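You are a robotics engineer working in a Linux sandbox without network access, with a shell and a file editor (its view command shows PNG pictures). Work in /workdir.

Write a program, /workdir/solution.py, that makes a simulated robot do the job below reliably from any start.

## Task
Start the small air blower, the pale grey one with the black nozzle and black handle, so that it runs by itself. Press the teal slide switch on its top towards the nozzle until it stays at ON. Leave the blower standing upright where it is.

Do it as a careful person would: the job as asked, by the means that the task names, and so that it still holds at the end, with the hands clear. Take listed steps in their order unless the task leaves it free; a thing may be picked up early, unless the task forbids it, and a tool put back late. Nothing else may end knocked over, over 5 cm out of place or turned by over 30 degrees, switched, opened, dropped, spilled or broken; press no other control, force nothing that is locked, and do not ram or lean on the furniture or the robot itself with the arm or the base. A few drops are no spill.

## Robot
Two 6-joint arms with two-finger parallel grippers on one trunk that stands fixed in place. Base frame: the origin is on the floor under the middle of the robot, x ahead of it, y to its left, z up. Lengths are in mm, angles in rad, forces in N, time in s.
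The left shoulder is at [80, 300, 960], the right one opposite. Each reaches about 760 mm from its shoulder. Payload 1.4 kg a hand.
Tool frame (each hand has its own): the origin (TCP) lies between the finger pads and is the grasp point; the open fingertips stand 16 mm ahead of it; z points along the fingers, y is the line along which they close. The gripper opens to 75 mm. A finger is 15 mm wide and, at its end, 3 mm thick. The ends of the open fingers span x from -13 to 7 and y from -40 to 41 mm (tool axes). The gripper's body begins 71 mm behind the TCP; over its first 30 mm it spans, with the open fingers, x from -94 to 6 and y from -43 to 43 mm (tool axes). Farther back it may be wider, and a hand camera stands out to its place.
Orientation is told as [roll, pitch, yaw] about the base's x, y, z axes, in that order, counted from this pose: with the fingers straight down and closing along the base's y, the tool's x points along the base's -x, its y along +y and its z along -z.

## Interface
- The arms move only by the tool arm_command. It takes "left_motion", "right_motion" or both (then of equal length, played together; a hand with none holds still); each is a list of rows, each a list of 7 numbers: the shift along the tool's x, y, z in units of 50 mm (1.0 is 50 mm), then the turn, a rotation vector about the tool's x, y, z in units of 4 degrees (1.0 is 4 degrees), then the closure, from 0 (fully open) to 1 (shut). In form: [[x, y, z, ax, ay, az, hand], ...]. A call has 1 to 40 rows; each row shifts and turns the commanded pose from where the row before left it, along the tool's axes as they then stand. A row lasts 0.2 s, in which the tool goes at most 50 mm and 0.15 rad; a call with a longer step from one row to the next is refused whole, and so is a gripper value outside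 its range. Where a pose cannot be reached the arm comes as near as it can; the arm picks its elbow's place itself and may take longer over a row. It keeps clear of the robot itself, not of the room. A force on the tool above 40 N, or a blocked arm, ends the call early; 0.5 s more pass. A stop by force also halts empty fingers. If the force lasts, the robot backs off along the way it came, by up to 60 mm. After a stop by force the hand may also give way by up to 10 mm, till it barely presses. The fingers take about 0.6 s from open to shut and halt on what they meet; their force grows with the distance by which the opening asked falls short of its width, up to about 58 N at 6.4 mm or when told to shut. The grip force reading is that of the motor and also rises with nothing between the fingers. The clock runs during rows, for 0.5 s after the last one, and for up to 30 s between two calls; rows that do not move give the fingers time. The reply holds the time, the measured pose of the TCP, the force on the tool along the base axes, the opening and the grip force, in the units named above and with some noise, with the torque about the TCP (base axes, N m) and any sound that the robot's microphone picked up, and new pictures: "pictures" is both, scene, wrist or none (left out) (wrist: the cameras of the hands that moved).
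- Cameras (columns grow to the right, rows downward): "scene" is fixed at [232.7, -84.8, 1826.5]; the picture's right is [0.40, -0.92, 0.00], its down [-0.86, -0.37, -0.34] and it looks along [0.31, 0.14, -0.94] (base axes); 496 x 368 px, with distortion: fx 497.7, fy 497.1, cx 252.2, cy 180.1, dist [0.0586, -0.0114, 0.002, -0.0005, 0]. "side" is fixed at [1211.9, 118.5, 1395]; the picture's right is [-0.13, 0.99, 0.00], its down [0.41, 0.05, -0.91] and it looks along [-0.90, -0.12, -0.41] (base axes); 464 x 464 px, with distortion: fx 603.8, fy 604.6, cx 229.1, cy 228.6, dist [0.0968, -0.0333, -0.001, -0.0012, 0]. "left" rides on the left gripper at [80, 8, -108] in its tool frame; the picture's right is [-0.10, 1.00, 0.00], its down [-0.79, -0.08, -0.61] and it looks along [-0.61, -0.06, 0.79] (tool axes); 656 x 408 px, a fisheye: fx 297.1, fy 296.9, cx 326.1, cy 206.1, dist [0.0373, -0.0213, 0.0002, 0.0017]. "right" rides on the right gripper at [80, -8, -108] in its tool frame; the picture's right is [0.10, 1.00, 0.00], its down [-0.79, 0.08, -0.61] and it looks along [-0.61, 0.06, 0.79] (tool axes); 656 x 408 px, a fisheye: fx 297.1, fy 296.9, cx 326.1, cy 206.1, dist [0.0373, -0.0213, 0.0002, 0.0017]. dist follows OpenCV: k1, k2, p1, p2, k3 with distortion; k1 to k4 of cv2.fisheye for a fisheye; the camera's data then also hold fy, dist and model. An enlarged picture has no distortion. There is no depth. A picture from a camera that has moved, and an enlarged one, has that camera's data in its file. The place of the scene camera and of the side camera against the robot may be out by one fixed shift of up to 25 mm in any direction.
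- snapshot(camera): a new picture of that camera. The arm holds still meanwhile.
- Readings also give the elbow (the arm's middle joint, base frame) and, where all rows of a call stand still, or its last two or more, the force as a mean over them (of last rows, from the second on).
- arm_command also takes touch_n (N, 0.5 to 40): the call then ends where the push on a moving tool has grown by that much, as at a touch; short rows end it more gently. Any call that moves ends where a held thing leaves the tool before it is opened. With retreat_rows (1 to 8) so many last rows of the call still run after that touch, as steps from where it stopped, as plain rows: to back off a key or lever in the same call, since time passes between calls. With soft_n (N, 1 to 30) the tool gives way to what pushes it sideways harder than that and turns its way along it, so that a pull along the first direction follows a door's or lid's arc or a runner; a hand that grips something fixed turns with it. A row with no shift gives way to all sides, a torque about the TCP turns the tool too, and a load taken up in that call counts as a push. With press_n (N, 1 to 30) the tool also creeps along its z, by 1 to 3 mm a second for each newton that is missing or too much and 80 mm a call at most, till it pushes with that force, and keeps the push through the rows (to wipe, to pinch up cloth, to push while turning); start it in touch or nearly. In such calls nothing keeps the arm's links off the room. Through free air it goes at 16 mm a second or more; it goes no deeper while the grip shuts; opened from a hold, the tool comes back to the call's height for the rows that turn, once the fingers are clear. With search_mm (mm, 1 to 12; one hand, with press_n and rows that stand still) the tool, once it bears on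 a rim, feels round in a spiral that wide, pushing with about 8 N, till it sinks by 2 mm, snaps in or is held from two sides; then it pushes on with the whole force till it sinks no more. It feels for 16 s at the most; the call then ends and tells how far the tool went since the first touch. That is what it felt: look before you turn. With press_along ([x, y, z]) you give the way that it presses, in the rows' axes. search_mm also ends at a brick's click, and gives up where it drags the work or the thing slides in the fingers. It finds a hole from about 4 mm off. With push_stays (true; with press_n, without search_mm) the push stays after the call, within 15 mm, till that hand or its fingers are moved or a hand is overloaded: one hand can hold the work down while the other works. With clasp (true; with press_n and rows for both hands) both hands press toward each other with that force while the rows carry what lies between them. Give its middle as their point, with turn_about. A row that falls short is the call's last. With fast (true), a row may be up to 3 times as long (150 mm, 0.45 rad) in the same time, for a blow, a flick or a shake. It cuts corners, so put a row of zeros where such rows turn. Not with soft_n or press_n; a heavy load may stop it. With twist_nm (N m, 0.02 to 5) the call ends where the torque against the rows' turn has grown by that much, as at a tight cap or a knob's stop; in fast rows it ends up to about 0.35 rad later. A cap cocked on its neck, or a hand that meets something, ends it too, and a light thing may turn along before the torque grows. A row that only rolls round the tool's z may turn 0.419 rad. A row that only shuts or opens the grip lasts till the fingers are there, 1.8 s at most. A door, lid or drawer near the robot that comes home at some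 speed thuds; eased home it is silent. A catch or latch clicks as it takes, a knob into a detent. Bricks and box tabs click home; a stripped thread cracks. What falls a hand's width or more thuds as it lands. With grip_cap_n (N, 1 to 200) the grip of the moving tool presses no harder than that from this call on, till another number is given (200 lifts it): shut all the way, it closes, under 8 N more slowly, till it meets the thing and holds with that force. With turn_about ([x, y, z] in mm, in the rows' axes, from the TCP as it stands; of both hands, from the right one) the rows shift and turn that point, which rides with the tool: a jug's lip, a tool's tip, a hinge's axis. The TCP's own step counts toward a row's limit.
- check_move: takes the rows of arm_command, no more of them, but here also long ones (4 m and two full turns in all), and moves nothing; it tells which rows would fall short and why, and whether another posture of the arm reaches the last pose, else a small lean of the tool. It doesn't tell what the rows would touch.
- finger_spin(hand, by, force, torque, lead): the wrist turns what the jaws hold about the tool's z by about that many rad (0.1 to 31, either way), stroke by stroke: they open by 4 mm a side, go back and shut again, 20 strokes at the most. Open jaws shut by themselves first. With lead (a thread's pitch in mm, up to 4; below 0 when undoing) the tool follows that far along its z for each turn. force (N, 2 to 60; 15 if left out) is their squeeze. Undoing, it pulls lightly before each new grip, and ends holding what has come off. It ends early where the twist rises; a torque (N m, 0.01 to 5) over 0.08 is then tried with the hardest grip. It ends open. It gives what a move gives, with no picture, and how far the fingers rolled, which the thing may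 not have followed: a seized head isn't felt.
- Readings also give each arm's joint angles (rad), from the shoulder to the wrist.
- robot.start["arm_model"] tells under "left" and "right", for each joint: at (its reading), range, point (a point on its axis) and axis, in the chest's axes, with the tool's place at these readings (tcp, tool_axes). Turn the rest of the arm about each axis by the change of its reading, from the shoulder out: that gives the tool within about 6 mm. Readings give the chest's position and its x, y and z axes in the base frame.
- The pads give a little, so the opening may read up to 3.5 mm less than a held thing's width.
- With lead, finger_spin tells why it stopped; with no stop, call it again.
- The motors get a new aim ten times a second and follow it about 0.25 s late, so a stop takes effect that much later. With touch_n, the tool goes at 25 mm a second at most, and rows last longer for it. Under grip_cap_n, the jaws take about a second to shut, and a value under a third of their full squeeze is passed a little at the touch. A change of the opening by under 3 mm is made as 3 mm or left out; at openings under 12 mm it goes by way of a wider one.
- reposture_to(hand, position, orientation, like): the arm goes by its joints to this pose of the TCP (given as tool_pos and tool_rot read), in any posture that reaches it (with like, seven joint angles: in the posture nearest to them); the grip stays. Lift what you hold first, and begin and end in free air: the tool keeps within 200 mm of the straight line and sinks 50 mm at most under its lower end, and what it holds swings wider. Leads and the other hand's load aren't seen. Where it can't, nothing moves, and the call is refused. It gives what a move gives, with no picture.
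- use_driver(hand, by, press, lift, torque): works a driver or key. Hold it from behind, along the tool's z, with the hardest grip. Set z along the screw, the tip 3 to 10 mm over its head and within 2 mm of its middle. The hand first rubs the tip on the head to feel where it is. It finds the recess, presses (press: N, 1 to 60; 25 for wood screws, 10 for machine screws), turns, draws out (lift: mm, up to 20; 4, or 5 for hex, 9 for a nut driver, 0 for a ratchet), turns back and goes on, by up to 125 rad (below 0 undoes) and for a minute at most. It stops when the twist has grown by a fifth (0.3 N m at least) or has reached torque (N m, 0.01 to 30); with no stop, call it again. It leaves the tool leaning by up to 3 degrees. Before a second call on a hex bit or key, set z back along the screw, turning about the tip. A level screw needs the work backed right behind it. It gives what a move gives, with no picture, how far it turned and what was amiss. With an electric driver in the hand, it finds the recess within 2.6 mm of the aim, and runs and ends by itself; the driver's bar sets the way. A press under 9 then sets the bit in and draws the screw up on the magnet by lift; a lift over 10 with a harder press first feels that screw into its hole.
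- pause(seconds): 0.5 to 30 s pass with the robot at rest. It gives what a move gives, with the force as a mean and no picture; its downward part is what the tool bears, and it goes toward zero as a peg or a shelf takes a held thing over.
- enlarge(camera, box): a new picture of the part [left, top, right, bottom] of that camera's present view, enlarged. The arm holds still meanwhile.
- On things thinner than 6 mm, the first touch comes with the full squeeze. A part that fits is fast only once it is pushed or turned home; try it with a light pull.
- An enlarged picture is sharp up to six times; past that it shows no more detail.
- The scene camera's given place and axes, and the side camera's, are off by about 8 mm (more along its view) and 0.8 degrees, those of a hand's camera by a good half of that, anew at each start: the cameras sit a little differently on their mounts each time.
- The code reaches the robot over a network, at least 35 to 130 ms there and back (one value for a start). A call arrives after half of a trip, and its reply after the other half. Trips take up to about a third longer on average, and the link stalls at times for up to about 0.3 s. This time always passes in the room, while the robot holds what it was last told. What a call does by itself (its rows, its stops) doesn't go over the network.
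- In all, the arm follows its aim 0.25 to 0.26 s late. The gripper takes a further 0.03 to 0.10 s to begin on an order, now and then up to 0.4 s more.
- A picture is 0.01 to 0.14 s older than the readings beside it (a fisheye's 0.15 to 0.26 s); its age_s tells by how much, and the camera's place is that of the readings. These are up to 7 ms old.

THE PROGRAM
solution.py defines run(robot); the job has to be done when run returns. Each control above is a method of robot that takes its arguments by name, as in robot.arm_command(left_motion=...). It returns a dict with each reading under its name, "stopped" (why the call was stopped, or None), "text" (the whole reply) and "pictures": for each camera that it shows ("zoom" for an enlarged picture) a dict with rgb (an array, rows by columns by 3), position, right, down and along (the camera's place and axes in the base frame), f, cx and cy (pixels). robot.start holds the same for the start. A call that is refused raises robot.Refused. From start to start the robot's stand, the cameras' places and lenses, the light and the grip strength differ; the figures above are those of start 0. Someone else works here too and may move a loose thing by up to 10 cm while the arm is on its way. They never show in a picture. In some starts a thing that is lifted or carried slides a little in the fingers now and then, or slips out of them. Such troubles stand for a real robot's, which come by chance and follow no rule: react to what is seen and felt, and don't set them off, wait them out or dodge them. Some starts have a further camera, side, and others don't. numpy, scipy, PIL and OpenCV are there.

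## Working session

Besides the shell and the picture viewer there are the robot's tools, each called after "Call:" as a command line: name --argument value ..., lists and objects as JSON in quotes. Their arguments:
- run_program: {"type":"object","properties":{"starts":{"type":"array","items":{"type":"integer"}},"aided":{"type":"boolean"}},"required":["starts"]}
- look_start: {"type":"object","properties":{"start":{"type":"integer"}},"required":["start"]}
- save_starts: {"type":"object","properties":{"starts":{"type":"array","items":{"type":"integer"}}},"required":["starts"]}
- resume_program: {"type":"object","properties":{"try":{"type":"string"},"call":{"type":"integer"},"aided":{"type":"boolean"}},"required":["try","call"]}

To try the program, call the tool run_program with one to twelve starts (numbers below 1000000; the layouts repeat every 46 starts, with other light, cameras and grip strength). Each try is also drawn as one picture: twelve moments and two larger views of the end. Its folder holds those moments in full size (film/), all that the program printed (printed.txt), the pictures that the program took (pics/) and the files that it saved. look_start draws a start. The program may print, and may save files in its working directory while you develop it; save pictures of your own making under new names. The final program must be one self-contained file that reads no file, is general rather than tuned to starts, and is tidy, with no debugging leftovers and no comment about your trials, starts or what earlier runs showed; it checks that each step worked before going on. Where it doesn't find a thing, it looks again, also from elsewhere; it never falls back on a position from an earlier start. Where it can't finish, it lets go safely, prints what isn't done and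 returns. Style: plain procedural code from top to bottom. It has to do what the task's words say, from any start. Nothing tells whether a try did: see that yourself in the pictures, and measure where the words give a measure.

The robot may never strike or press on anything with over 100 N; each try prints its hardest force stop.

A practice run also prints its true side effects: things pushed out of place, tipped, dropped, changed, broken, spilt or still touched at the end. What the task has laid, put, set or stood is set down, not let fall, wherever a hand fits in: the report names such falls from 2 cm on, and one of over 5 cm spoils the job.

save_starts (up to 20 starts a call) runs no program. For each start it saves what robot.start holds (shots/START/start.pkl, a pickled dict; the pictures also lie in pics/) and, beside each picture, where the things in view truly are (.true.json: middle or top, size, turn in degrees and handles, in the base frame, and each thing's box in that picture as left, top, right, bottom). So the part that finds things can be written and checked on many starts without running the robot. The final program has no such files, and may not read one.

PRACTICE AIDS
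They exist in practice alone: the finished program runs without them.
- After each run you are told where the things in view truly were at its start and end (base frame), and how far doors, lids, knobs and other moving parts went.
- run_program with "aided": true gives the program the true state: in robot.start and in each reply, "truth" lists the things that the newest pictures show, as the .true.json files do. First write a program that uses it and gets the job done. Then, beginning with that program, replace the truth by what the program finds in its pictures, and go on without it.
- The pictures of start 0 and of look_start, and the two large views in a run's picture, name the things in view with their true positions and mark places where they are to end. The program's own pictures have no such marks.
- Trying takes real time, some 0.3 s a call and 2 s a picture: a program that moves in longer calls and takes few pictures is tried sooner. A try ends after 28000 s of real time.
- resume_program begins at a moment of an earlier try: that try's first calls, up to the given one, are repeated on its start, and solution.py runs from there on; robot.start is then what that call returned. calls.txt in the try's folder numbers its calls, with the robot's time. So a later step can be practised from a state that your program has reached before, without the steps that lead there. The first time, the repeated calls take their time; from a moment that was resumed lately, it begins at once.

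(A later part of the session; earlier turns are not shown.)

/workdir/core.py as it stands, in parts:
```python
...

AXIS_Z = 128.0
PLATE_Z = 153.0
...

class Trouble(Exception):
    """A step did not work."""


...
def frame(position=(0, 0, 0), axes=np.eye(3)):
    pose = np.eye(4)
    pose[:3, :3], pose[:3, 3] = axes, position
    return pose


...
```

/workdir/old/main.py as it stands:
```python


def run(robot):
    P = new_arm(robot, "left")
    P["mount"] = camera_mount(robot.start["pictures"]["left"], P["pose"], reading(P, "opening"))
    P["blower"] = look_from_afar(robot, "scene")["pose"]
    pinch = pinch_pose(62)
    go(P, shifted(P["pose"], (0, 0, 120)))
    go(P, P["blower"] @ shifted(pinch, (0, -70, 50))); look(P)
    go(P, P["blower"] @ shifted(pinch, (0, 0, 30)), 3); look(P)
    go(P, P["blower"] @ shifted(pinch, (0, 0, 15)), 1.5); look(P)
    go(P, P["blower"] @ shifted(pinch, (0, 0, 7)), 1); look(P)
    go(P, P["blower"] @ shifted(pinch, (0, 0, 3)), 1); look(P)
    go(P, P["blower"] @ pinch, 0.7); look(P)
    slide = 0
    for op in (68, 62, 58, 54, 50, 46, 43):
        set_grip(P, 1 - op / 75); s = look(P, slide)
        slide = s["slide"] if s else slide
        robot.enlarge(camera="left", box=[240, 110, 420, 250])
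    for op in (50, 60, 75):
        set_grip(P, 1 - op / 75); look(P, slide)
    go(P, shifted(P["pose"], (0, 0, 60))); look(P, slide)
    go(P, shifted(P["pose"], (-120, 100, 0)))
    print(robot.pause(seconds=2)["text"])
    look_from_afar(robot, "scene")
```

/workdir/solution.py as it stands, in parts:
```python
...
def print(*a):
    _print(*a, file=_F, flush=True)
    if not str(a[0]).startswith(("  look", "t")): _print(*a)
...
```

Call:
run_program --starts '[43,44,45,46,47]' --aided true

```text
start 43: the program ran to its end; ended at 43 s after 39 calls; force stops 0; side effects: none; picture: runs/014_start43/film.png
truly, at the start (base frame, mm): blower switch middle [570.0, 12.0, 918.0], slid to 0.0 (shut 0.0, open 12.0); air blower middle [570.0, -23.0, 837.0], turned -90.0 degrees; large clear cup middle [745.0, -240.0, 819.0], turned -90.0 degrees; paper cup middle [745.0, -355.0, 794.0], turned -90.0 degrees; magenta paint cup middle [730.0, 496.0, 813.0], turned -90.0 degrees; paper cup middle [730.0, 496.0, 794.0], turned -90.0 degrees; sponge middle [745.0, -110.0, 776.0]
truly, at the end (base frame, mm): blower switch middle [570.0, 1.0, 918.0], slid to 12.0 (shut 0.0, open 12.0); air blower middle [570.0, -22.0, 837.0], turned -90.0 degrees; large clear cup middle [745.0, -240.0, 819.0], turned -90.0 degrees; paper cup middle [745.0, -355.0, 794.0], turned -90.0 degrees; magenta paint cup middle [730.0, 496.0, 813.0], turned -90.0 degrees; paper cup middle [730.0, 496.0, 794.0], turned -90.0 degrees; sponge middle [745.0, -110.0, 776.0]
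truly, parts that move: blower switch slides from 0 (shut) to 12 (open) mm: 0 at the start, 0 to 12 on the way, 12 at the end
box ok [0, 0, 2, 2]
box ok [0, 0, 5, 9]
box ok [486, 100, 496, 140]
scene candidate (array([587.,   8., 932.]), np.float64(0.82))
AFAR scene None
AFAR side (array([577.,  17., 936.]), 0.3, np.float64(0.82))
CHOICE right 50 1 1.6s
CHOICE right 50 1 1.2s
STRADDLE True [-22.5   0.4 157.4  50.5   0.1 140.4]
scene candidate (array([587.,   9., 932.]), np.float64(0.84))
AFAR scene None
AFAR side (array([578.,  18., 937.]), 12.1, np.float64(0.83))
Done: the blower stands upright with its switch at ON.

start 44: the program ran to its end; ended at 41 s after 37 calls; force stops 0; side effects: none; picture: runs/014_start44/film.png
truly, at the start (base frame, mm): blower switch middle [570.0, 12.0, 918.0], slid to 0.0 (shut 0.0, open 12.0); air blower middle [570.0, -23.0, 837.0], turned -90.0 degrees; large clear cup middle [745.0, -240.0, 819.0], turned -90.0 degrees; paper cup middle [745.0, -355.0, 794.0], turned -90.0 degrees; magenta paint cup middle [730.0, 496.0, 813.0], turned -90.0 degrees; paper cup middle [730.0, 496.0, 794.0], turned -90.0 degrees; sponge middle [745.0, -110.0, 776.0]
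truly, at the end (base frame, mm): blower switch middle [571.0, 1.0, 918.0], slid to 12.0 (shut 0.0, open 12.0); air blower middle [571.0, -22.0, 837.0], turned -89.0 degrees; large clear cup middle [745.0, -240.0, 819.0], turned -90.0 degrees; paper cup middle [745.0, -355.0, 794.0], turned -90.0 degrees; magenta paint cup middle [730.0, 496.0, 813.0], turned -90.0 degrees; paper cup middle [730.0, 496.0, 794.0], turned -90.0 degrees; sponge middle [745.0, -110.0, 776.0]
truly, parts that move: blower switch slides from 0 (shut) to 12 (open) mm: 0 at the start, 0 to 12 on the way, 12 at the end
box ok [0, 0, 2, 2]
box ok [0, 0, 5, 9]
box ok [486, 100, 496, 140]
scene candidate (array([580.,  23., 926.]), np.float64(0.84))
AFAR scene None
AFAR side (array([579.,  17., 924.]), 0.2, np.float64(0.8))
CHOICE right 50 1 1.8s
CHOICE right 50 1 0.8s
STRADDLE True [-23.8  -2.2 158.1  49.2  -1.6 141.2]
scene candidate (array([581.,  24., 926.]), np.float64(0.86))
AFAR scene None
AFAR side (array([579.,  19., 924.]), 12.0, np.float64(0.81))
Done: the blower stands upright with its switch at ON.

start 45: the program ran to its end; ended at 43 s after 39 calls; force stops 0; side effects: none; picture: runs/014_start45/film.png
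truly, at the start (base frame, mm): blower switch middle [570.0, 12.0, 918.0], slid to 0.0 (shut 0.0, open 12.0); air blower middle [570.0, -23.0, 837.0], turned -90.0 degrees; large clear cup middle [745.0, -240.0, 819.0], turned -90.0 degrees; paper cup middle [745.0, -355.0, 794.0], turned -90.0 degrees; magenta paint cup middle [730.0, 496.0, 813.0], turned -90.0 degrees; paper cup middle [730.0, 496.0, 794.0], turned -90.0 degrees; sponge middle [745.0, -110.0, 776.0]
truly, at the end (base frame, mm): blower switch middle [570.0, 2.0, 918.0], slid to 12.0 (shut 0.0, open 12.0); air blower middle [571.0, -21.0, 837.0], turned -90.0 degrees; large clear cup middle [745.0, -240.0, 819.0], turned -90.0 degrees; paper cup middle [745.0, -355.0, 794.0], turned -90.0 degrees; magenta paint cup middle [730.0, 496.0, 813.0], turned -90.0 degrees; paper cup middle [730.0, 496.0, 794.0], turned -90.0 degrees; sponge middle [745.0, -110.0, 776.0]
truly, parts that move: blower switch slides from 0 (shut) to 12 (open) mm: 0 at the start, 0 to 12 on the way, 12 at the end
box ok [0, 0, 2, 2]
box ok [0, 0, 5, 9]
box ok [486, 100, 496, 140]
scene candidate (array([569.,  32., 925.]), np.float64(0.9))
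AFAR scene None
AFAR side (array([560.,  20., 925.]), -0.1, np.float64(0.72))
CHOICE right 50 1 1.5s
CHOICE right 50 1 1.0s
STRADDLE True [-22.9   0.4 157.5  50.2   0.3 140.7]
scene candidate (array([569.,  34., 925.]), np.float64(0.9))
AFAR scene None
AFAR side (array([555.,  23., 922.]), 11.6, np.float64(0.7))
Done: the blower stands upright with its switch at ON.

start 46: the program ran to its end; ended at 45 s after 39 calls; force stops 0; side effects: none; picture: runs/014_start46/film.png
truly, at the start (base frame, mm): blower switch middle [620.0, 12.0, 918.0], slid to 0.0 (shut 0.0, open 12.0); air blower middle [620.0, -23.0, 837.0], turned -90.0 degrees; large clear cup middle [795.0, -240.0, 819.0], turned -90.0 degrees; paper cup middle [795.0, -355.0, 794.0], turned -90.0 degrees; magenta paint cup middle [780.0, 496.0, 813.0], turned -90.0 degrees; paper cup middle [780.0, 496.0, 794.0], turned -90.0 degrees
truly, at the end (base frame, mm): blower switch middle [620.0, 1.0, 918.0], slid to 12.0 (shut 0.0, open 12.0); air blower middle [621.0, -22.0, 837.0], turned -90.0 degrees; large clear cup middle [795.0, -240.0, 819.0], turned -90.0 degrees; paper cup middle [795.0, -355.0, 794.0], turned -90.0 degrees; magenta paint cup middle [780.0, 496.0, 813.0], turned -90.0 degrees; paper cup middle [780.0, 496.0, 794.0], turned -90.0 degrees
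truly, parts that move: blower switch slides from 0 (shut) to 12 (open) mm: 0 at the start, 0 to 12 on the way, 12 at the end
box ok [0, 0, 2, 2]
box ok [0, 0, 5, 9]
box ok [486, 100, 496, 140]
scene candidate (array([630.,  29., 953.]), np.float64(0.87))
AFAR scene None
AFAR side (array([632.,   9., 930.]), 0.2, np.float64(0.84))
CHOICE right 70 1 1.8s
CHOICE right 60 1 1.0s
STRADDLE True [-27.   -1.5 158.4  45.9  -0.7 140.8]
scene candidate (array([630.,  30., 953.]), np.float64(0.87))
AFAR scene None
AFAR side (array([632.,  10., 930.]), 12.2, np.float64(0.86))
Done: the blower stands upright with its switch at ON.

start 47: the program ran to its end; ended at 58 s after 45 calls; force stops 0; side effects: none; picture: runs/014_start47/film.png
truly, at the start (base frame, mm): blower switch middle [620.0, 62.0, 918.0], slid to 0.0 (shut 0.0, open 12.0); air blower middle [620.0, 27.0, 837.0], turned -90.0 degrees; paper cup middle [795.0, -305.0, 794.0], turned -90.0 degrees; large clear cup middle [795.0, -190.0, 819.0], turned -90.0 degrees
truly, at the end (base frame, mm): blower switch middle [619.0, 51.0, 918.0], slid to 12.0 (shut 0.0, open 12.0); air blower middle [619.0, 28.0, 837.0], turned -91.0 degrees; paper cup middle [795.0, -305.0, 794.0], turned -90.0 degrees; large clear cup middle [795.0, -190.0, 819.0], turned -90.0 degrees
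truly, parts that move: blower switch slides from 0 (shut) to 12 (open) mm: 0 at the start, 0 to 12 on the way, 12 at the end
box ok [0, 0, 2, 2]
box ok [0, 0, 5, 9]
box ok [486, 100, 496, 140]
scene candidate (array([614.,  68., 919.]), np.float64(0.93))
scene candidate (array([614.,  68., 918.]), np.float64(0.82))
scene candidate None
AFAR scene None
AFAR side (array([613.,  68., 931.]), -0.2, np.float64(0.7))
CHOICE left 60 1 1.4s
CHOICE left 70 1 0.8s
STRADDLE True [-19.6   0.2 155.9  53.6   0.2 139.4]
scene candidate (array([614.,  69., 918.]), np.float64(0.91))
scene candidate None
scene candidate None
AFAR scene None
AFAR side (array([611.,  69., 931.]), 12.1, np.float64(0.67))
Done: the blower stands upright with its switch at ON.
```

```bash
cd /workdir && python - <<'E'
s=open('core.py').read()
old=s[s.index("AXIS_Z = 128.0"):s.index("\n\nclass Trouble")]
new='''# The blower, in its own frame.
AXIS_Z = 128.0                            # axis of housing and nozzle
PLATE_Z = 153.0                           # top of the plate that the knob slides on
KNOB = np.array([-12.0, 0.0, 158.0])      # middle of the knob at OFF
KNOB_HALF = 6.0
KNOB_TOP = 162.3
TRAVEL = 12.0                             # from OFF to ON
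MIDDLE = np.array([12.0, 0.0, 92.0])
SHOULDER = np.array([40.2, 0.0, 143.2])   # where the front fingertip braces the housing

# The hand.
FINGERTIP = np.array([6.3, 0.0, 13.3])    # between the fingers' pointed corners, in the tool frame
FINGERS_DOWN = np.diag([-1.0, 1.0, -1.0])
OPEN = 75.0
PINCHED = 47.5                            # the opening at which the knob is at ON
LEAN = np.radians(13.0)                   # slope of the line from the knob down to the shoulder
STANDOFF = (110.0, 75.0)                  # back and up from the pinch, for the hand's first look
VIEWING_TILT = np.radians(50.0)           # the most that the fingers tilt from the vertical there
'''
s=s.replace(old,new)
open('core.py','w').write(s)
E
cat core.py motion.py main.py > solution.py
python -m pyflakes solution.py 2>&1 | head; python - <<'E'
import ast,re,collections
src=open('/workdir/solution.py').read(); t=ast.parse(src)
names=[n.name for n in t.body if isinstance(n,(ast.FunctionDef,ast.ClassDef))]
for n in t.body:
    if isinstance(n,ast.Assign):
        for x in ast.walk(n.targets[0]):
            if isinstance(x,ast.Name): names.append(x.id)
    if isinstance(n,(ast.Import,ast.ImportFrom)): names+= [a.asname or a.name for a in n.names]
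used=collections.Counter(x.id for x in ast.walk(t) if isinstance(x,ast.Name) and isinstance(x.ctx,ast.Load))
print('unused:',[n for n in names if not used[n]])
print('longest line',max(map(len,src.split('\n'))), 'lines',src.count('\n'))
print(re.findall(r'open\(|truth|pickle|start \d|trial',src))
E
sed -n '/the job$/,$p' solution.py
```

```text
python3.13: No module named pyflakes
unused: ['run']
longest line 121 lines 625
[]
# ---------------------------------------------------------------- the job

def pinch_pose(tilt, side, back=0.0, up=0.0):
    """The tool, in the blower's frame, whose front fingertip meets the shoulder as the rear one brings the knob to ON.

    The fingers reach in from one side of the blower, tilted from the vertical, and sit a little
    to the rear to clear the knob. back and up set the tool off from there; a level hand is pitched
    down as it goes back, which keeps the blower in its camera's view.
    """
    tilt -= max(tilt - VIEWING_TILT, 0) * back / STANDOFF[0]
    axes = turned([0, LEAN, 0]) @ turned([0, 0, side * np.pi / 2]) @ turned([0, -tilt, 0]) @ FINGERS_DOWN
    front_tip = FINGERTIP - [0, side * PINCHED / 2, 0]
    return frame(SHOULDER - axes @ front_tip + [-3.5, -side * back, up], axes)


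def choose_pinch(arms, blower):
    """The arm, tilt and side with which the knob is reached most easily; an arm that has had its try counts less."""
    def merit(arm, tilt, side):
        score = ease(arm, blower @ pinch_pose(tilt, side))
        if score > 0:
            score = min(score, ease(arm, blower @ pinch_pose(tilt, side, *STANDOFF)))
        return score * (1 - 0.1 * abs(tilt - 0.9)) * 0.85 ** arm["tries"] if score > 0.25 else 0.0

    choices = itertools.product(arms, np.radians(np.arange(20, 81, 10)), (1, -1))
    choice = max(choices, key=lambda choice: merit(*choice))
    if not merit(*choice):
        raise Trouble("the blower is out of reach")
    return choice


def approach(arm, tilt, side):
    """Bring the open hand over the blower in stages, measuring anew at each. Gives the pinch to be made."""
    move(arm, arm["lookout"])
    move(arm, arm["blower"] @ pinch_pose(tilt, side, *STANDOFF))
    measure(arm, np.inf)
    _, tilt, side = choose_pinch([arm], arm["blower"])
    for back, up in ((85, 60), (45, 45), (0, 30)):
        goal = arm["blower"] @ pinch_pose(tilt, side, back, up)
        lead(arm, goal, 15)
        if apart(arm["pose"], goal) > 30:
            raise Trouble(f"the {arm['hand']} arm does not get to its place")
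        measure(arm, 25)
    if arm["mount"] is None:
        raise Trouble("the hand's camera does not make out the fingertips")
    return pinch_pose(tilt, side)


def fingertips(arm, opening):
    """Where the rear and the front fingertip are, in the blower's frame, at an opening."""
    tips = place(inv(arm["blower"]) @ arm["pose"], [FINGERTIP + [0, s * opening / 2, 0] for s in (1, -1)])
    return tips[np.argsort(tips[:, 0])]


def straddle(arm, pinch):
    """Lower the open fingers until one is behind the knob and the other ahead of the shoulder; tell if they are.

    They stay well above the knob for as long as they are not lined up.
    """
    for _ in range(18):
        hand = inv(arm["blower"]) @ arm["pose"]
        between = place(hand, FINGERTIP)
        lack, askew = place(pinch, FINGERTIP) - between, np.cross(hand[:3, 1], pinch[:3, 1])
        lined_up = np.hypot(*lack[:2]) < 2.5 and np.linalg.norm(askew) < np.radians(2)
        height = -lack[2]
        lack[2] = -np.clip(height - (0 if lined_up else 16), 0, max(4, height / 2.5))
        axes = turned(askew) @ hand[:3, :3]
        lead(arm, arm["blower"] @ frame(between + lack - axes @ FINGERTIP, axes), 2.5)

        knob_rear = KNOB[0] - KNOB_HALF + max(measure(arm, 10)["slide"], 0)
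        (rear, front), (_, front_shut) = fingertips(arm, OPEN), fingertips(arm, PINCHED)
        if rear[2] < KNOB_TOP + 1 and (rear[0] > knob_rear - 0.5 or front[0] < SHOULDER[0] + 3):
            return False
        if rear[2] < KNOB_TOP - 3.5 and front_shut[2] < SHOULDER[2] + 1.5:
            return max(abs(rear[1]), abs(front[1])) < 4.5
    return False


def slide_knob(arm, pinch):
    """Pinch the knob to ON, let go, rise, and see that it has stayed there."""
    for _ in range(3):
        if straddle(arm, pinch):
            try:
                set_opening(arm, PINCHED - 1.5, grip_cap_n=12)
            except Trouble as trouble:
                print(f"The pinch ended early: {trouble}.")
            set_opening(arm, OPEN)
        move(arm, shifted(arm["aim"], (0, 0, 45)), 8)
        seen = measure(arm, 25)
        if seen["slide"] > TRAVEL - 1.2 and seen["knob"] > 12:
            return
    raise Trouble("the knob is not at ON")


def run(robot):
    arms = [new_arm(robot, hand) for hand in HANDS]
    for _ in range(6):
        try:
            blower = find_blower(robot, arms)["pose"]
            arm, tilt, side = choose_pinch(arms, blower)
            arm["blower"] = blower
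            arm["tries"] += 1
            pinch = approach(arm, tilt, side)
            slide_knob(arm, pinch)
            withdraw(arm)
            if find_blower(robot, arms)["slide"] < TRAVEL - 4:
                raise Trouble("the knob has not stayed at ON")
            print("Done: the blower stands upright with its switch at ON.")
            return
        except (Trouble, robot.Refused) as trouble:
            print(f"Backing off: {trouble}.")
            for arm in arms:
                withdraw(arm)
    print("Not done: the blower has not been seen standing with its switch at ON.")
```

Call:
run_program --starts '[1000,2101,3202,4303,5404,16505,27606,38707,49808,150909,261010,372111]' --aided false

```text
start 1000: the program ran to its end; ended at 42 s after 34 calls; force stops 0; side effects: none; picture: runs/015_start1000/film.png
truly, at the start (base frame, mm): blower switch middle [520.0, 12.0, 918.0], slid to 0.0 (shut 0.0, open 12.0); large clear cup middle [695.0, -240.0, 819.0], turned -90.0 degrees; paper cup middle [695.0, -355.0, 794.0], turned -90.0 degrees; air blower middle [520.0, -23.0, 837.0], turned -90.0 degrees; magenta paint cup middle [680.0, 496.0, 813.0], turned -90.0 degrees; paper cup middle [680.0, 496.0, 794.0], turned -90.0 degrees; sponge middle [695.0, -110.0, 776.0]; plastic cup middle [800.0, -350.0, 807.0], turned -90.0 degrees; teal paint cup middle [684.0, 595.0, 813.0], turned -90.0 degrees; paper cup middle [684.0, 596.0, 794.0], turned -90.0 degrees; white paint cup middle [830.0, -250.0, 807.0], turned -90.0 degrees
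truly, at the end (base frame, mm): blower switch middle [521.0, 1.0, 918.0], slid to 12.0 (shut 0.0, open 12.0); large clear cup middle [695.0, -240.0, 819.0], turned -90.0 degrees; paper cup middle [695.0, -355.0, 794.0], turned -90.0 degrees; air blower middle [521.0, -22.0, 837.0], turned -90.0 degrees; magenta paint cup middle [680.0, 496.0, 813.0], turned -90.0 degrees; paper cup middle [680.0, 496.0, 794.0], turned -90.0 degrees; sponge middle [695.0, -110.0, 776.0]; toothpick middle [729.0, 141.0, 761.0], turned -94.0 degrees; plastic cup middle [800.0, -350.0, 807.0], turned -90.0 degrees; teal paint cup middle [684.0, 595.0, 813.0], turned -90.0 degrees; paper cup middle [684.0, 596.0, 794.0], turned -90.0 degrees; white paint cup middle [830.0, -250.0, 807.0], turned -90.0 degrees
truly, parts that move: blower switch slides from 0 (shut) to 12 (open) mm: 0 at the start, 0 to 12 on the way, 12 at the end
Done: the blower stands upright with its switch at ON.

start 2101: the program ran to its end; ended at 43 s after 32 calls; force stops 0; side effects: none; picture: runs/015_start2101/film.png
truly, at the start (base frame, mm): blower switch middle [520.0, 12.0, 918.0], slid to 0.0 (shut 0.0, open 12.0); large clear cup middle [695.0, -240.0, 819.0], turned -90.0 degrees; paper cup middle [695.0, -355.0, 794.0], turned -90.0 degrees; air blower middle [520.0, -23.0, 837.0], turned -90.0 degrees; magenta paint cup middle [680.0, 496.0, 813.0], turned -90.0 degrees; paper cup middle [680.0, 496.0, 794.0], turned -90.0 degrees; sponge middle [695.0, -110.0, 776.0]; plastic cup middle [800.0, -350.0, 807.0], turned -90.0 degrees; teal paint cup middle [684.0, 595.0, 813.0], turned -90.0 degrees; paper cup middle [684.0, 596.0, 794.0], turned -90.0 degrees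; white paint cup middle [830.0, -250.0, 807.0], turned -90.0 degrees
truly, at the end (base frame, mm): blower switch middle [520.0, 3.0, 918.0], slid to 12.0 (shut 0.0, open 12.0); large clear cup middle [695.0, -240.0, 819.0], turned -90.0 degrees; paper cup middle [695.0, -355.0, 794.0], turned -90.0 degrees; air blower middle [520.0, -20.0, 837.0], turned -90.0 degrees; magenta paint cup middle [680.0, 496.0, 813.0], turned -90.0 degrees; paper cup middle [680.0, 496.0, 794.0], turned -90.0 degrees; sponge middle [695.0, -110.0, 776.0]; plastic cup middle [800.0, -350.0, 807.0], turned -90.0 degrees; teal paint cup middle [684.0, 595.0, 813.0], turned -90.0 degrees; paper cup middle [684.0, 596.0, 794.0], turned -90.0 degrees; white paint cup middle [830.0, -250.0, 807.0], turned -90.0 degrees
truly, parts that move: blower switch slides from 0 (shut) to 12 (open) mm: 0 at the start, 0 to 12 on the way, 12 at the end
Done: the blower stands upright with its switch at ON.

start 3202: the program ran to its end; ended at 41 s after 34 calls; force stops 0; side effects: none; picture: runs/015_start3202/film.png
truly, at the start (base frame, mm): blower switch middle [520.0, 12.0, 918.0], slid to 0.0 (shut 0.0, open 12.0); large clear cup middle [695.0, -240.0, 819.0], turned -90.0 degrees; paper cup middle [695.0, -355.0, 794.0], turned -90.0 degrees; air blower middle [520.0, -23.0, 837.0], turned -90.0 degrees; magenta paint cup middle [680.0, 496.0, 813.0], turned -90.0 degrees; paper cup middle [680.0, 496.0, 794.0], turned -90.0 degrees; sponge middle [695.0, -110.0, 776.0]; plastic cup middle [800.0, -350.0, 807.0], turned -90.0 degrees; teal paint cup middle [684.0, 595.0, 813.0], turned -90.0 degrees; paper cup middle [684.0, 596.0, 794.0], turned -90.0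 degrees; white paint cup middle [830.0, -250.0, 807.0], turned -90.0 degrees
truly, at the end (base frame, mm): blower switch middle [520.0, 3.0, 918.0], slid to 12.0 (shut 0.0, open 12.0); large clear cup middle [695.0, -240.0, 819.0], turned -90.0 degrees; paper cup middle [695.0, -355.0, 794.0], turned -90.0 degrees; air blower middle [520.0, -20.0, 837.0], turned -90.0 degrees; magenta paint cup middle [680.0, 496.0, 813.0], turned -90.0 degrees; paper cup middle [680.0, 496.0, 794.0], turned -90.0 degrees; sponge middle [695.0, -110.0, 776.0]; plastic cup middle [800.0, -350.0, 807.0], turned -90.0 degrees; teal paint cup middle [684.0, 595.0, 813.0], turned -90.0 degrees; paper cup middle [684.0, 596.0, 794.0], turned -90.0 degrees; white paint cup middle [830.0, -250.0, 807.0], turned -90.0 degrees
truly, parts that move: blower switch slides from 0 (shut) to 12 (open) mm: 0 at the start, 0 to 12 on the way, 12 at the end
Done: the blower stands upright with its switch at ON.

start 4303: the program ran to its end; ended at 38 s after 28 calls; force stops 0; side effects: none; picture: runs/015_start4303/film.png
truly, at the start (base frame, mm): blower switch middle [620.0, 12.0, 918.0], slid to 0.0 (shut 0.0, open 12.0); air blower middle [620.0, -23.0, 837.0], turned -90.0 degrees; large clear cup middle [795.0, -240.0, 819.0], turned -90.0 degrees; paper cup middle [795.0, -355.0, 794.0], turned -90.0 degrees; magenta paint cup middle [780.0, 496.0, 813.0], turned -90.0 degrees; paper cup middle [780.0, 496.0, 794.0], turned -90.0 degrees
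truly, at the end (base frame, mm): blower switch middle [620.0, 2.0, 918.0], slid to 12.0 (shut 0.0, open 12.0); air blower middle [620.0, -21.0, 837.0], turned -90.0 degrees; large clear cup middle [795.0, -240.0, 819.0], turned -90.0 degrees; paper cup middle [795.0, -355.0, 794.0], turned -90.0 degrees; magenta paint cup middle [780.0, 496.0, 813.0], turned -90.0 degrees; paper cup middle [780.0, 496.0, 794.0], turned -90.0 degrees
truly, parts that move: blower switch slides from 0 (shut) to 12 (open) mm: 0 at the start, 0 to 12 on the way, 12 at the end
Done: the blower stands upright with its switch at ON.

start 5404: the program ran to its end; ended at 41 s after 32 calls; force stops 0; side effects: none; picture: runs/015_start5404/film.png
truly, at the start (base frame, mm): blower switch middle [570.0, 62.0, 918.0], slid to 0.0 (shut 0.0, open 12.0); air blower middle [570.0, 27.0, 837.0], turned -90.0 degrees; paper cup middle [745.0, -305.0, 794.0], turned -90.0 degrees; large clear cup middle [745.0, -190.0, 819.0], turned -90.0 degrees; toothpick middle [779.0, 191.0, 761.0], turned -94.0 degrees; magenta paint cup middle [730.0, 546.0, 813.0], turned -90.0 degrees; paper cup middle [730.0, 546.0, 794.0], turned -90.0 degrees; sponge middle [745.0, -60.0, 776.0]
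truly, at the end (base frame, mm): blower switch middle [570.0, 51.0, 918.0], slid to 12.0 (shut 0.0, open 12.0); air blower middle [570.0, 28.0, 837.0], turned -90.0 degrees; paper cup middle [745.0, -305.0, 794.0], turned -90.0 degrees; large clear cup middle [745.0, -190.0, 819.0], turned -90.0 degrees; toothpick middle [779.0, 191.0, 761.0], turned -94.0 degrees; magenta paint cup middle [730.0, 546.0, 813.0], turned -90.0 degrees; paper cup middle [730.0, 546.0, 794.0], turned -90.0 degrees; sponge middle [745.0, -60.0, 776.0]
truly, parts that move: blower switch slides from 0 (shut) to 12 (open) mm: 0 at the start, 0 to 12 on the way, 12 at the end
Done: the blower stands upright with its switch at ON.

start 16505: the program ran to its end; ended at 43 s after 32 calls; force stops 0; side effects: none; picture: runs/015_start16505/film.png
truly, at the start (base frame, mm): blower switch middle [570.0, 12.0, 918.0], slid to 0.0 (shut 0.0, open 12.0); air blower middle [570.0, -23.0, 837.0], turned -90.0 degrees; large clear cup middle [745.0, -240.0, 819.0], turned -90.0 degrees; paper cup middle [745.0, -355.0, 794.0], turned -90.0 degrees; magenta paint cup middle [730.0, 496.0, 813.0], turned -90.0 degrees; paper cup middle [730.0, 496.0, 794.0], turned -90.0 degrees; sponge middle [745.0, -110.0, 776.0]; toothpick middle [779.0, 141.0, 761.0], turned -94.0 degrees
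truly, at the end (base frame, mm): blower switch middle [570.0, 2.0, 918.0], slid to 12.0 (shut 0.0, open 12.0); air blower middle [570.0, -21.0, 837.0], turned -90.0 degrees; large clear cup middle [745.0, -240.0, 819.0], turned -90.0 degrees; paper cup middle [745.0, -355.0, 794.0], turned -90.0 degrees; magenta paint cup middle [730.0, 496.0, 813.0], turned -90.0 degrees; paper cup middle [730.0, 496.0, 794.0], turned -90.0 degrees; sponge middle [745.0, -110.0, 776.0]; toothpick middle [779.0, 141.0, 761.0], turned -94.0 degrees
truly, parts that move: blower switch slides from 0 (shut) to 12 (open) mm: 0 at the start, 0 to 12 on the way, 12 at the end
Done: the blower stands upright with its switch at ON.

start 27606: the program ran to its end; ended at 43 s after 32 calls; force stops 0; side effects: none; picture: runs/015_start27606/film.png
truly, at the start (base frame, mm): blower switch middle [620.0, 62.0, 918.0], slid to 0.0 (shut 0.0, open 12.0); air blower middle [620.0, 27.0, 837.0], turned -90.0 degrees; paper cup middle [795.0, -305.0, 794.0], turned -90.0 degrees; large clear cup middle [795.0, -190.0, 819.0], turned -90.0 degrees
truly, at the end (base frame, mm): blower switch middle [620.0, 50.0, 918.0], slid to 12.0 (shut 0.0, open 12.0); air blower middle [620.0, 27.0, 837.0], turned -90.0 degrees; paper cup middle [795.0, -305.0, 794.0], turned -90.0 degrees; large clear cup middle [795.0, -190.0, 819.0], turned -90.0 degrees
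truly, parts that move: blower switch slides from 0 (shut) to 12 (open) mm: 0 at the start, 0 to 12 on the way, 12 at the end
Done: the blower stands upright with its switch at ON.

start 38707: the program ran to its end; ended at 41 s after 30 calls; force stops 0; side effects: none; picture: runs/015_start38707/film.png
truly, at the start (base frame, mm): blower switch middle [620.0, 62.0, 918.0], slid to 0.0 (shut 0.0, open 12.0); air blower middle [620.0, 27.0, 837.0], turned -90.0 degrees; paper cup middle [795.0, -305.0, 794.0], turned -90.0 degrees; large clear cup middle [795.0, -190.0, 819.0], turned -90.0 degrees
truly, at the end (base frame, mm): blower switch middle [620.0, 51.0, 918.0], slid to 11.1 (shut 0.0, open 12.0); air blower middle [620.0, 27.0, 837.0], turned -90.0 degrees; paper cup middle [795.0, -305.0, 794.0], turned -90.0 degrees; large clear cup middle [795.0, -190.0, 819.0], turned -90.0 degrees
truly, parts that move: blower switch slides from 0 (shut) to 12 (open) mm: 0 at the start, 0 to 11.1 on the way, 11.1 at the end
Done: the blower stands upright with its switch at ON.

start 49808: the program ran to its end; ended at 43 s after 32 calls; force stops 0; side effects: none; picture: runs/015_start49808/film.png
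truly, at the start (base frame, mm): blower switch middle [520.0, 12.0, 918.0], slid to 0.0 (shut 0.0, open 12.0); large clear cup middle [695.0, -240.0, 819.0], turned -90.0 degrees; paper cup middle [695.0, -355.0, 794.0], turned -90.0 degrees; air blower middle [520.0, -23.0, 837.0], turned -90.0 degrees; magenta paint cup middle [680.0, 496.0, 813.0], turned -90.0 degrees; paper cup middle [680.0, 496.0, 794.0], turned -90.0 degrees; sponge middle [695.0, -110.0, 776.0]; plastic cup middle [800.0, -350.0, 807.0], turned -90.0 degrees; teal paint cup middle [684.0, 595.0, 813.0], turned -90.0 degrees; paper cup middle [684.0, 596.0, 794.0], turned -90.0 degrees; white paint cup middle [830.0, -250.0, 807.0], turned -90.0 degrees
truly, at the end (base frame, mm): blower switch middle [520.0, 2.0, 918.0], slid to 12.0 (shut 0.0, open 12.0); large clear cup middle [695.0, -240.0, 819.0], turned -90.0 degrees; paper cup middle [695.0, -355.0, 794.0], turned -90.0 degrees; air blower middle [520.0, -21.0, 837.0], turned -90.0 degrees; magenta paint cup middle [680.0, 496.0, 813.0], turned -90.0 degrees; paper cup middle [680.0, 496.0, 794.0], turned -90.0 degrees; sponge middle [695.0, -110.0, 776.0]; plastic cup middle [800.0, -350.0, 807.0], turned -90.0 degrees; teal paint cup middle [684.0, 595.0, 813.0], turned -90.0 degrees; paper cup middle [684.0, 596.0, 794.0], turned -90.0 degrees; white paint cup middle [830.0, -250.0, 807.0], turned -90.0 degrees
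truly, parts that move: blower switch slides from 0 (shut) to 12 (open) mm: 0 at the start, 0 to 12 on the way, 12 at the end
Done: the blower stands upright with its switch at ON.

start 150909: the program ran to its end; ended at 41 s after 32 calls; force stops 0; side effects: none; picture: runs/015_start150909/film.png
truly, at the start (base frame, mm): blower switch middle [570.0, 12.0, 918.0], slid to 0.0 (shut 0.0, open 12.0); air blower middle [570.0, -23.0, 837.0], turned -90.0 degrees; large clear cup middle [745.0, -240.0, 819.0], turned -90.0 degrees; paper cup middle [745.0, -355.0, 794.0], turned -90.0 degrees; magenta paint cup middle [730.0, 496.0, 813.0], turned -90.0 degrees; paper cup middle [730.0, 496.0, 794.0], turned -90.0 degrees; sponge middle [745.0, -110.0, 776.0]
truly, at the end (base frame, mm): blower switch middle [570.0, 2.0, 918.0], slid to 12.0 (shut 0.0, open 12.0); air blower middle [570.0, -21.0, 837.0], turned -90.0 degrees; large clear cup middle [745.0, -240.0, 819.0], turned -90.0 degrees; paper cup middle [745.0, -355.0, 794.0], turned -90.0 degrees; magenta paint cup middle [730.0, 496.0, 813.0], turned -90.0 degrees; paper cup middle [730.0, 496.0, 794.0], turned -90.0 degrees; sponge middle [745.0, -110.0, 776.0]; toothpick middle [779.0, 141.0, 761.0], turned -94.0 degrees
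truly, parts that move: blower switch slides from 0 (shut) to 12 (open) mm: 0 at the start, 0 to 12 on the way, 12 at the end
Done: the blower stands upright with its switch at ON.

start 261010: the program ran to its end; ended at 41 s after 30 calls; force stops 0; side effects: none; picture: runs/015_start261010/film.png
truly, at the start (base frame, mm): blower switch middle [620.0, 62.0, 918.0], slid to 0.0 (shut 0.0, open 12.0); air blower middle [620.0, 27.0, 837.0], turned -90.0 degrees; paper cup middle [795.0, -305.0, 794.0], turned -90.0 degrees; large clear cup middle [795.0, -190.0, 819.0], turned -90.0 degrees
truly, at the end (base frame, mm): blower switch middle [620.0, 51.0, 918.0], slid to 12.0 (shut 0.0, open 12.0); air blower middle [620.0, 28.0, 837.0], turned -90.0 degrees; paper cup middle [795.0, -305.0, 794.0], turned -90.0 degrees; large clear cup middle [795.0, -190.0, 819.0], turned -90.0 degrees
truly, parts that move: blower switch slides from 0 (shut) to 12 (open) mm: 0 at the start, 0 to 12 on the way, 12 at the end
Done: the blower stands upright with its switch at ON.

start 372111: the program ran to its end; ended at 45 s after 32 calls; force stops 0; side effects: none; picture: runs/015_start372111/film.png
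truly, at the start (base frame, mm): blower switch middle [570.0, 62.0, 918.0], slid to 0.0 (shut 0.0, open 12.0); air blower middle [570.0, 27.0, 837.0], turned -90.0 degrees; paper cup middle [745.0, -305.0, 794.0], turned -90.0 degrees; large clear cup middle [745.0, -190.0, 819.0], turned -90.0 degrees; magenta paint cup middle [730.0, 546.0, 813.0], turned -90.0 degrees; paper cup middle [730.0, 546.0, 794.0], turned -90.0 degrees; sponge middle [745.0, -60.0, 776.0]
truly, at the end (base frame, mm): blower switch middle [570.0, 52.0, 918.0], slid to 12.0 (shut 0.0, open 12.0); air blower middle [570.0, 29.0, 837.0], turned -90.0 degrees; paper cup middle [745.0, -305.0, 794.0], turned -90.0 degrees; large clear cup middle [745.0, -190.0, 819.0], turned -90.0 degrees; toothpick middle [779.0, 191.0, 761.0], turned -94.0 degrees; magenta paint cup middle [730.0, 546.0, 813.0], turned -90.0 degrees; paper cup middle [730.0, 546.0, 794.0], turned -90.0 degrees; sponge middle [745.0, -60.0, 776.0]
truly, parts that move: blower switch slides from 0 (shut) to 12 (open) mm: 0 at the start, 0 to 12 on the way, 12 at the end
Done: the blower stands upright with its switch at ON.
```

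```bash
cd /workdir && cp solution.py final_v1.py && cat core.py motion.py main.py dev.py > solution.py && for d in runs/01[1-4]_start*; do echo -n "$(basename $d) "; grep -A1 STRADDLE $d/dev.txt | sed -e 's/lag.*F \[/F [/' -e 's/ q \[[^]]*\]//' | tr '\n' ' ' | cut -c1-190 | tr -d '\n'; grep -A6 STRADDLE $d/dev.txt | grep -o 'slide [0-9.]*' | head -1; done
```

```text
011_start13 STRADDLE True [-23.6  -0.3 158.2  49.4  -0.1 141.2] t25.5 r [512.6 -14.4 926.5] F [-1.7, -0.9, 1.3] op 48.2 10.7 [([520.0, 2.0, 918.0], 12.0), ([520.0, -21.0, 837.0], 0)]  slide 11.7
011_start14 STRADDLE True [-22.4   0.1 158.4  50.6   0.2 141.2] t25.1 r [563.1 -16.1 926.6] F [-2.2, -0.1, 1.3] op 48.3 13.5 [([570.0, 1.0, 918.0], 12.0), ([570.0, -22.0, 837.0], 0)]  slide 12.2
011_start15 STRADDLE True [-25.2  -0.8 158.   47.8  -0.4 140.9] t27.7 r [614.8 -18.1 919.4] F [-1.4, -0.9, 1.1] op 48.9 8.9 [([620.0, 2.0, 918.0], 12.0), ([620.0, -21.0, 837.0], 0)]  slide 11.7
011_start16 STRADDLE True [-25.   -1.  158.1  48.   -0.1 140.9] t24.9 l [611.8  34.7 918.2] F [-0.9, 0.4, 0.8] op 48.9 8.2 [([620.0, 53.0, 918.0], 12.0), ([620.0, 29.0, 837.0], 1)]  slide 12.3
011_start17 STRADDLE True [-22.8  -1.3 157.5  50.2  -1.3 140.7] t25.7 l [560.9  32.  921.1] F [0.1, 0.8, 1.7] op 49.0 7.5 [([570.0, 52.0, 918.0], 12.0), ([570.0, 28.0, 837.0], 1)]  slide 12.2
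011_start18 STRADDLE True [-23.5   0.  157.8  49.6   0.1 140.9] t31.8 r [516.3 -17.3 917. ] F [-0.2, 0.5, 0.4] op 48.4 15.2 [([520.0, 3.0, 918.0], 12.0), ([520.0, -20.0, 837.0], 0)]  slide 12.2
011_start19 STRADDLE True [-23.7   1.1 158.7  49.3   1.1 141.5] t29.8 r [560.7  -7.1 936.2] F [-1.7, -2.3, 2.0] op 48.8 14.2 [([570.0, 4.0, 918.0], 12.0), ([570.0, -21.0, 838.0], 1)]  slide 12.0
011_start20 STRADDLE True [-20.9   1.1 156.4  52.2   0.7 139.6] t33.5 r [609.4 -16.4 928.4] F [-0.9, -1.6, 0.6] op 48.6 12.9 [([620.0, 1.0, 918.0], 12.0), ([620.0, -23.0, 837.0], 0)]  slide 11.4
011_start21 STRADDLE True [-24.2  -0.6 158.4  48.9  -0.  141.5] t36.8 r [600.4  41.  936.4] F [-0.4, 0.6, 1.0] op 48.6 12.2 [([620.0, 53.0, 918.0], 12.0), ([620.0, 29.0, 837.0], 1)]  slide 12.2
011_start22 STRADDLE True [-26.9   1.5 158.4  46.1   1.3 140.9] t25.1 l [561.4  30.5 931.3] F [0.8, 0.4, 0.4] op 46.1 0.1 [([570.0, 53.0, 918.0], 12.0), ([570.0, 31.0, 837.0], 1)] ['stopped in row 9 (leslide 12.1
011_start23 STRADDLE True [-23.7   1.7 157.3  49.3   2.2 140. ] t30.0 r [512.4  -9.5 934. ] F [0.8, 0.3, 2.0] op 49.1 13.4 [([521.0, 4.0, 918.0], 12.0), ([521.0, -21.0, 838.0], 1)]  slide 12.2
011_start24 STRADDLE True [-21.6  -0.9 158.3  51.4  -0.4 141.2] t29.6 r [561.4 -14.1 932.9] F [1.1, 1.0, 2.1] op 48.4 14.6 [([570.0, 2.0, 918.0], 12.0), ([570.0, -21.0, 837.0], 0)]  slide 12.1
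012_start25 STRADDLE True [-20.5   0.2 156.3  52.7   0.  139.6] t31.2 r [616.4 -16.7 911.4] F [-1.5, -2.3, 1.1] op 48.3 16.0 [([620.0, 1.0, 918.0], 12.0), ([620.0, -22.0, 837.0], 0)]  slide 12.3
012_start26 STRADDLE True [-23.7  -2.8 155.   49.6  -2.2 139.3] t35.3 r [614.4  33.5 912.4] F [-2.4, -1.7, 0.6] op 48.8 13.0 [([620.0, 52.0, 918.0], 12.0), ([620.0, 28.0, 837.0], 1)]  slide 12.4
012_start27 STRADDLE True [-23.1  -0.3 156.9  50.   -0.7 140.4] t32.8 r [560.1  37.8 925. ] F [1.9, 0.3, -0.1] op 48.7 14.8 [([570.0, 53.0, 918.0], 12.0), ([570.0, 29.0, 837.0], 1)]  slide 11.7
012_start28 STRADDLE True [-24.   -0.2 158.6  49.    0.1 141.2] t31.5 r [507.7  -7.2 939.3] F [-0.6, -0.9, 1.3] op 48.6 14.0 [([520.0, 2.0, 918.0], 12.0), ([520.0, -21.0, 837.0], 0)]  slide 12.0
012_start29 STRADDLE True [-22.1  -1.8 157.6  51.   -1.9 141.1] t29.9 r [563.8 -16.5 921. ] F [-3.6, -2.2, 0.8] op 48.6 13.5 [([570.0, 2.0, 918.0], 12.0), ([570.0, -21.0, 837.0], 0)]  slide 12.2
012_start32 STRADDLE True [-24.    1.  157.9  49.    1.  140.8] t34.8 r [562.7 -11.7 928.8] F [-1.2, -0.6, 1.1] op 48.8 14.4 [([570.0, 3.0, 918.0], 12.0), ([570.0, -20.0, 837.0], 0)]  slide 12.2
012_start33 STRADDLE True [-24.2  -0.6 157.1  48.9   0.2 140.1] t39.5 r [570.4  28.8 906.6] F [-1.1, -1.4, 2.3] op 48.5 15.1 [([570.0, 52.0, 918.0], 12.0), ([570.0, 29.0, 837.0], 0)]  slide 11.3
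012_start34 STRADDLE True [-23.1   2.1 156.8  50.    2.4 140.1] t32.1 r [508.4  -5.1 940.3] F [2.1, 0.4, -0.5] op 48.8 15.0 [([521.0, 3.0, 918.0], 12.0), ([520.0, -20.0, 837.0], 0)]  slide 12.1
012_start38 STRADDLE True [-23.   -0.1 157.5  50.   -0.1 140.4] t31.0 r [511.7 -11.7 926.7] F [-1.1, -0.6, 1.1] op 48.4 14.7 [([520.0, 3.0, 918.0], 12.0), ([520.0, -20.0, 837.0], 0)]  slide 12.0
012_start39 STRADDLE True [-24.5   2.5 157.4  48.5   2.7 140.3] t26.9 r [560.4  -7.4 933.1] F [-1.3, -1.7, 0.0] op 48.9 15.1 [([571.0, 4.0, 918.0], 12.0), ([570.0, -19.0, 837.0], 0)]  slide 12.0
013_start30 STRADDLE True [-23.8   0.1 157.4  49.3   0.3 140.3] t34.3 r [555.   39.5 936. ] F [-0.5, 0.8, 2.4] op 48.8 14.7 [([570.0, 52.0, 918.0], 12.0), ([570.0, 28.0, 837.0], 0)]  slide 11.4
013_start31 STRADDLE True [-22.9  -0.8 157.9  50.1  -0.7 140.6] t34.2 r [510.3 -10.  931.4] F [0.4, 0.1, 1.4] op 48.6 14.1 [([520.0, 2.0, 918.0], 12.0), ([520.0, -21.0, 837.0], 0)]  slide 12.0
013_start35 STRADDLE True [-22.8   1.4 157.2  50.2   1.3 140.2] t30.9 r [562.9 -13.8 932. ] F [1.2, 0.3, 2.2] op 48.7 14.0 [([571.0, 2.0, 918.0], 12.0), ([571.0, -21.0, 837.0], 0)]  slide 12.3
013_start36 STRADDLE True [-22.5   0.2 157.3  50.5   0.5 140.3] t27.4 r [511.6 -10.8 929.7] F [-2.4, -2.7, 0.9] op 48.8 13.5 [([520.0, 2.0, 918.0], 12.0), ([520.0, -21.0, 837.0], 0)]  slide 11.9
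013_start37 STRADDLE True [-24.2   0.4 157.8  48.9  -0.7 140.8] t27.6 l [573.1  -8.3 913.6] F [-1.6, 1.8, 1.1] op 48.6 13.4 [([571.0, 3.0, 918.0], 12.0), ([570.0, -20.0, 837.0], 0)]  slide 12.3
013_start40 STRADDLE True [-22.3   1.6 158.5  50.7   1.  141.6] t29.1 r [511.6 -11.3 933.1] F [-1.4, -0.8, 1.8] op 48.5 12.4 [([520.0, 0.0, 918.0], 12.0), ([520.0, -23.0, 837.0], 0)]  slide 12.1
013_start41 STRADDLE True [-22.    1.1 157.3  51.    1.  140.1] t31.5 r [566.6 -17.6 915.8] F [-1.4, -1.4, 1.6] op 48.7 13.5 [([570.0, 2.0, 918.0], 12.0), ([570.0, -21.0, 837.0], 1)]  slide 11.9
013_start42 STRADDLE True [-23.5   0.7 158.   49.5   1.  140.7] t30.2 r [572.2 -20.5 912.9] F [-0.1, -0.3, 1.8] op 48.6 12.6 [([571.0, 3.0, 918.0], 12.0), ([571.0, -20.0, 837.0], 0)]  slide 12.0
014_start43 STRADDLE True [-22.5   0.4 157.4  50.5   0.1 140.4] t29.1 r [564.3 -14.7 926.2] F [-1.3, -1.2, 2.0] op 48.8 8.6 [([570.0, 2.0, 918.0], 12.0), ([570.0, -21.0, 837.0], 0)]  slide 12.0
014_start44 STRADDLE True [-23.8  -2.2 158.1  49.2  -1.6 141.2] t27.8 r [571.9 -25.8 911.2] F [0.6, 0.5, 1.1] op 48.6 12.4 [([571.0, 2.0, 918.0], 12.0), ([571.0, -22.0, 837.0], 0)]  slide 12.1
014_start45 STRADDLE True [-22.9   0.4 157.5  50.2   0.3 140.7] t29.5 r [564.3 -14.4 923.8] F [-1.7, -1.1, 1.0] op 48.6 14.3 [([570.0, 2.0, 918.0], 12.0), ([571.0, -21.0, 837.0], 0)]  slide 11.9
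014_start46 STRADDLE True [-27.   -1.5 158.4  45.9  -0.7 140.8] t30.4 r [611.5 -12.3 923.1] F [0.7, 0.5, 2.5] op 48.8 16.0 [([620.0, 4.0, 918.0], 12.0), ([621.0, -20.0, 838.0], 1)]  slide 11.5
014_start47 STRADDLE True [-19.6   0.2 155.9  53.6   0.2 139.4] t39.4 l [610.8  31.  924.3] F [2.8, -3.1, -0.6] op 48.8 7.8 [([620.0, 50.0, 918.0], 12.0), ([620.0, 27.0, 837.0], 0)]  slide 12.3
```

Call:
run_program --starts '[38707]' --aided true

```text
start 38707: the program ran to its end; ended at 42 s after 30 calls; force stops 0; side effects: none; picture: runs/016_start38707/film.png
truly, at the start (base frame, mm): blower switch middle [620.0, 62.0, 918.0], slid to 0.0 (shut 0.0, open 12.0); air blower middle [620.0, 27.0, 837.0], turned -90.0 degrees; paper cup middle [795.0, -305.0, 794.0], turned -90.0 degrees; large clear cup middle [795.0, -190.0, 819.0], turned -90.0 degrees
truly, at the end (base frame, mm): blower switch middle [620.0, 50.0, 918.0], slid to 12.0 (shut 0.0, open 12.0); air blower middle [620.0, 27.0, 837.0], turned -91.0 degrees; paper cup middle [795.0, -305.0, 794.0], turned -90.0 degrees; large clear cup middle [795.0, -190.0, 819.0], turned -90.0 degrees
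truly, parts that move: blower switch slides from 0 (shut) to 12 (open) mm: 0 at the start, 0 to 12 on the way, 12 at the end
CHOICE right 70 1 1.3s
CHOICE right 70 1 0.9s
STRADDLE True [-21.7   0.5 157.2  51.3   0.6 140.2]
Done: the blower stands upright with its switch at ON.
```

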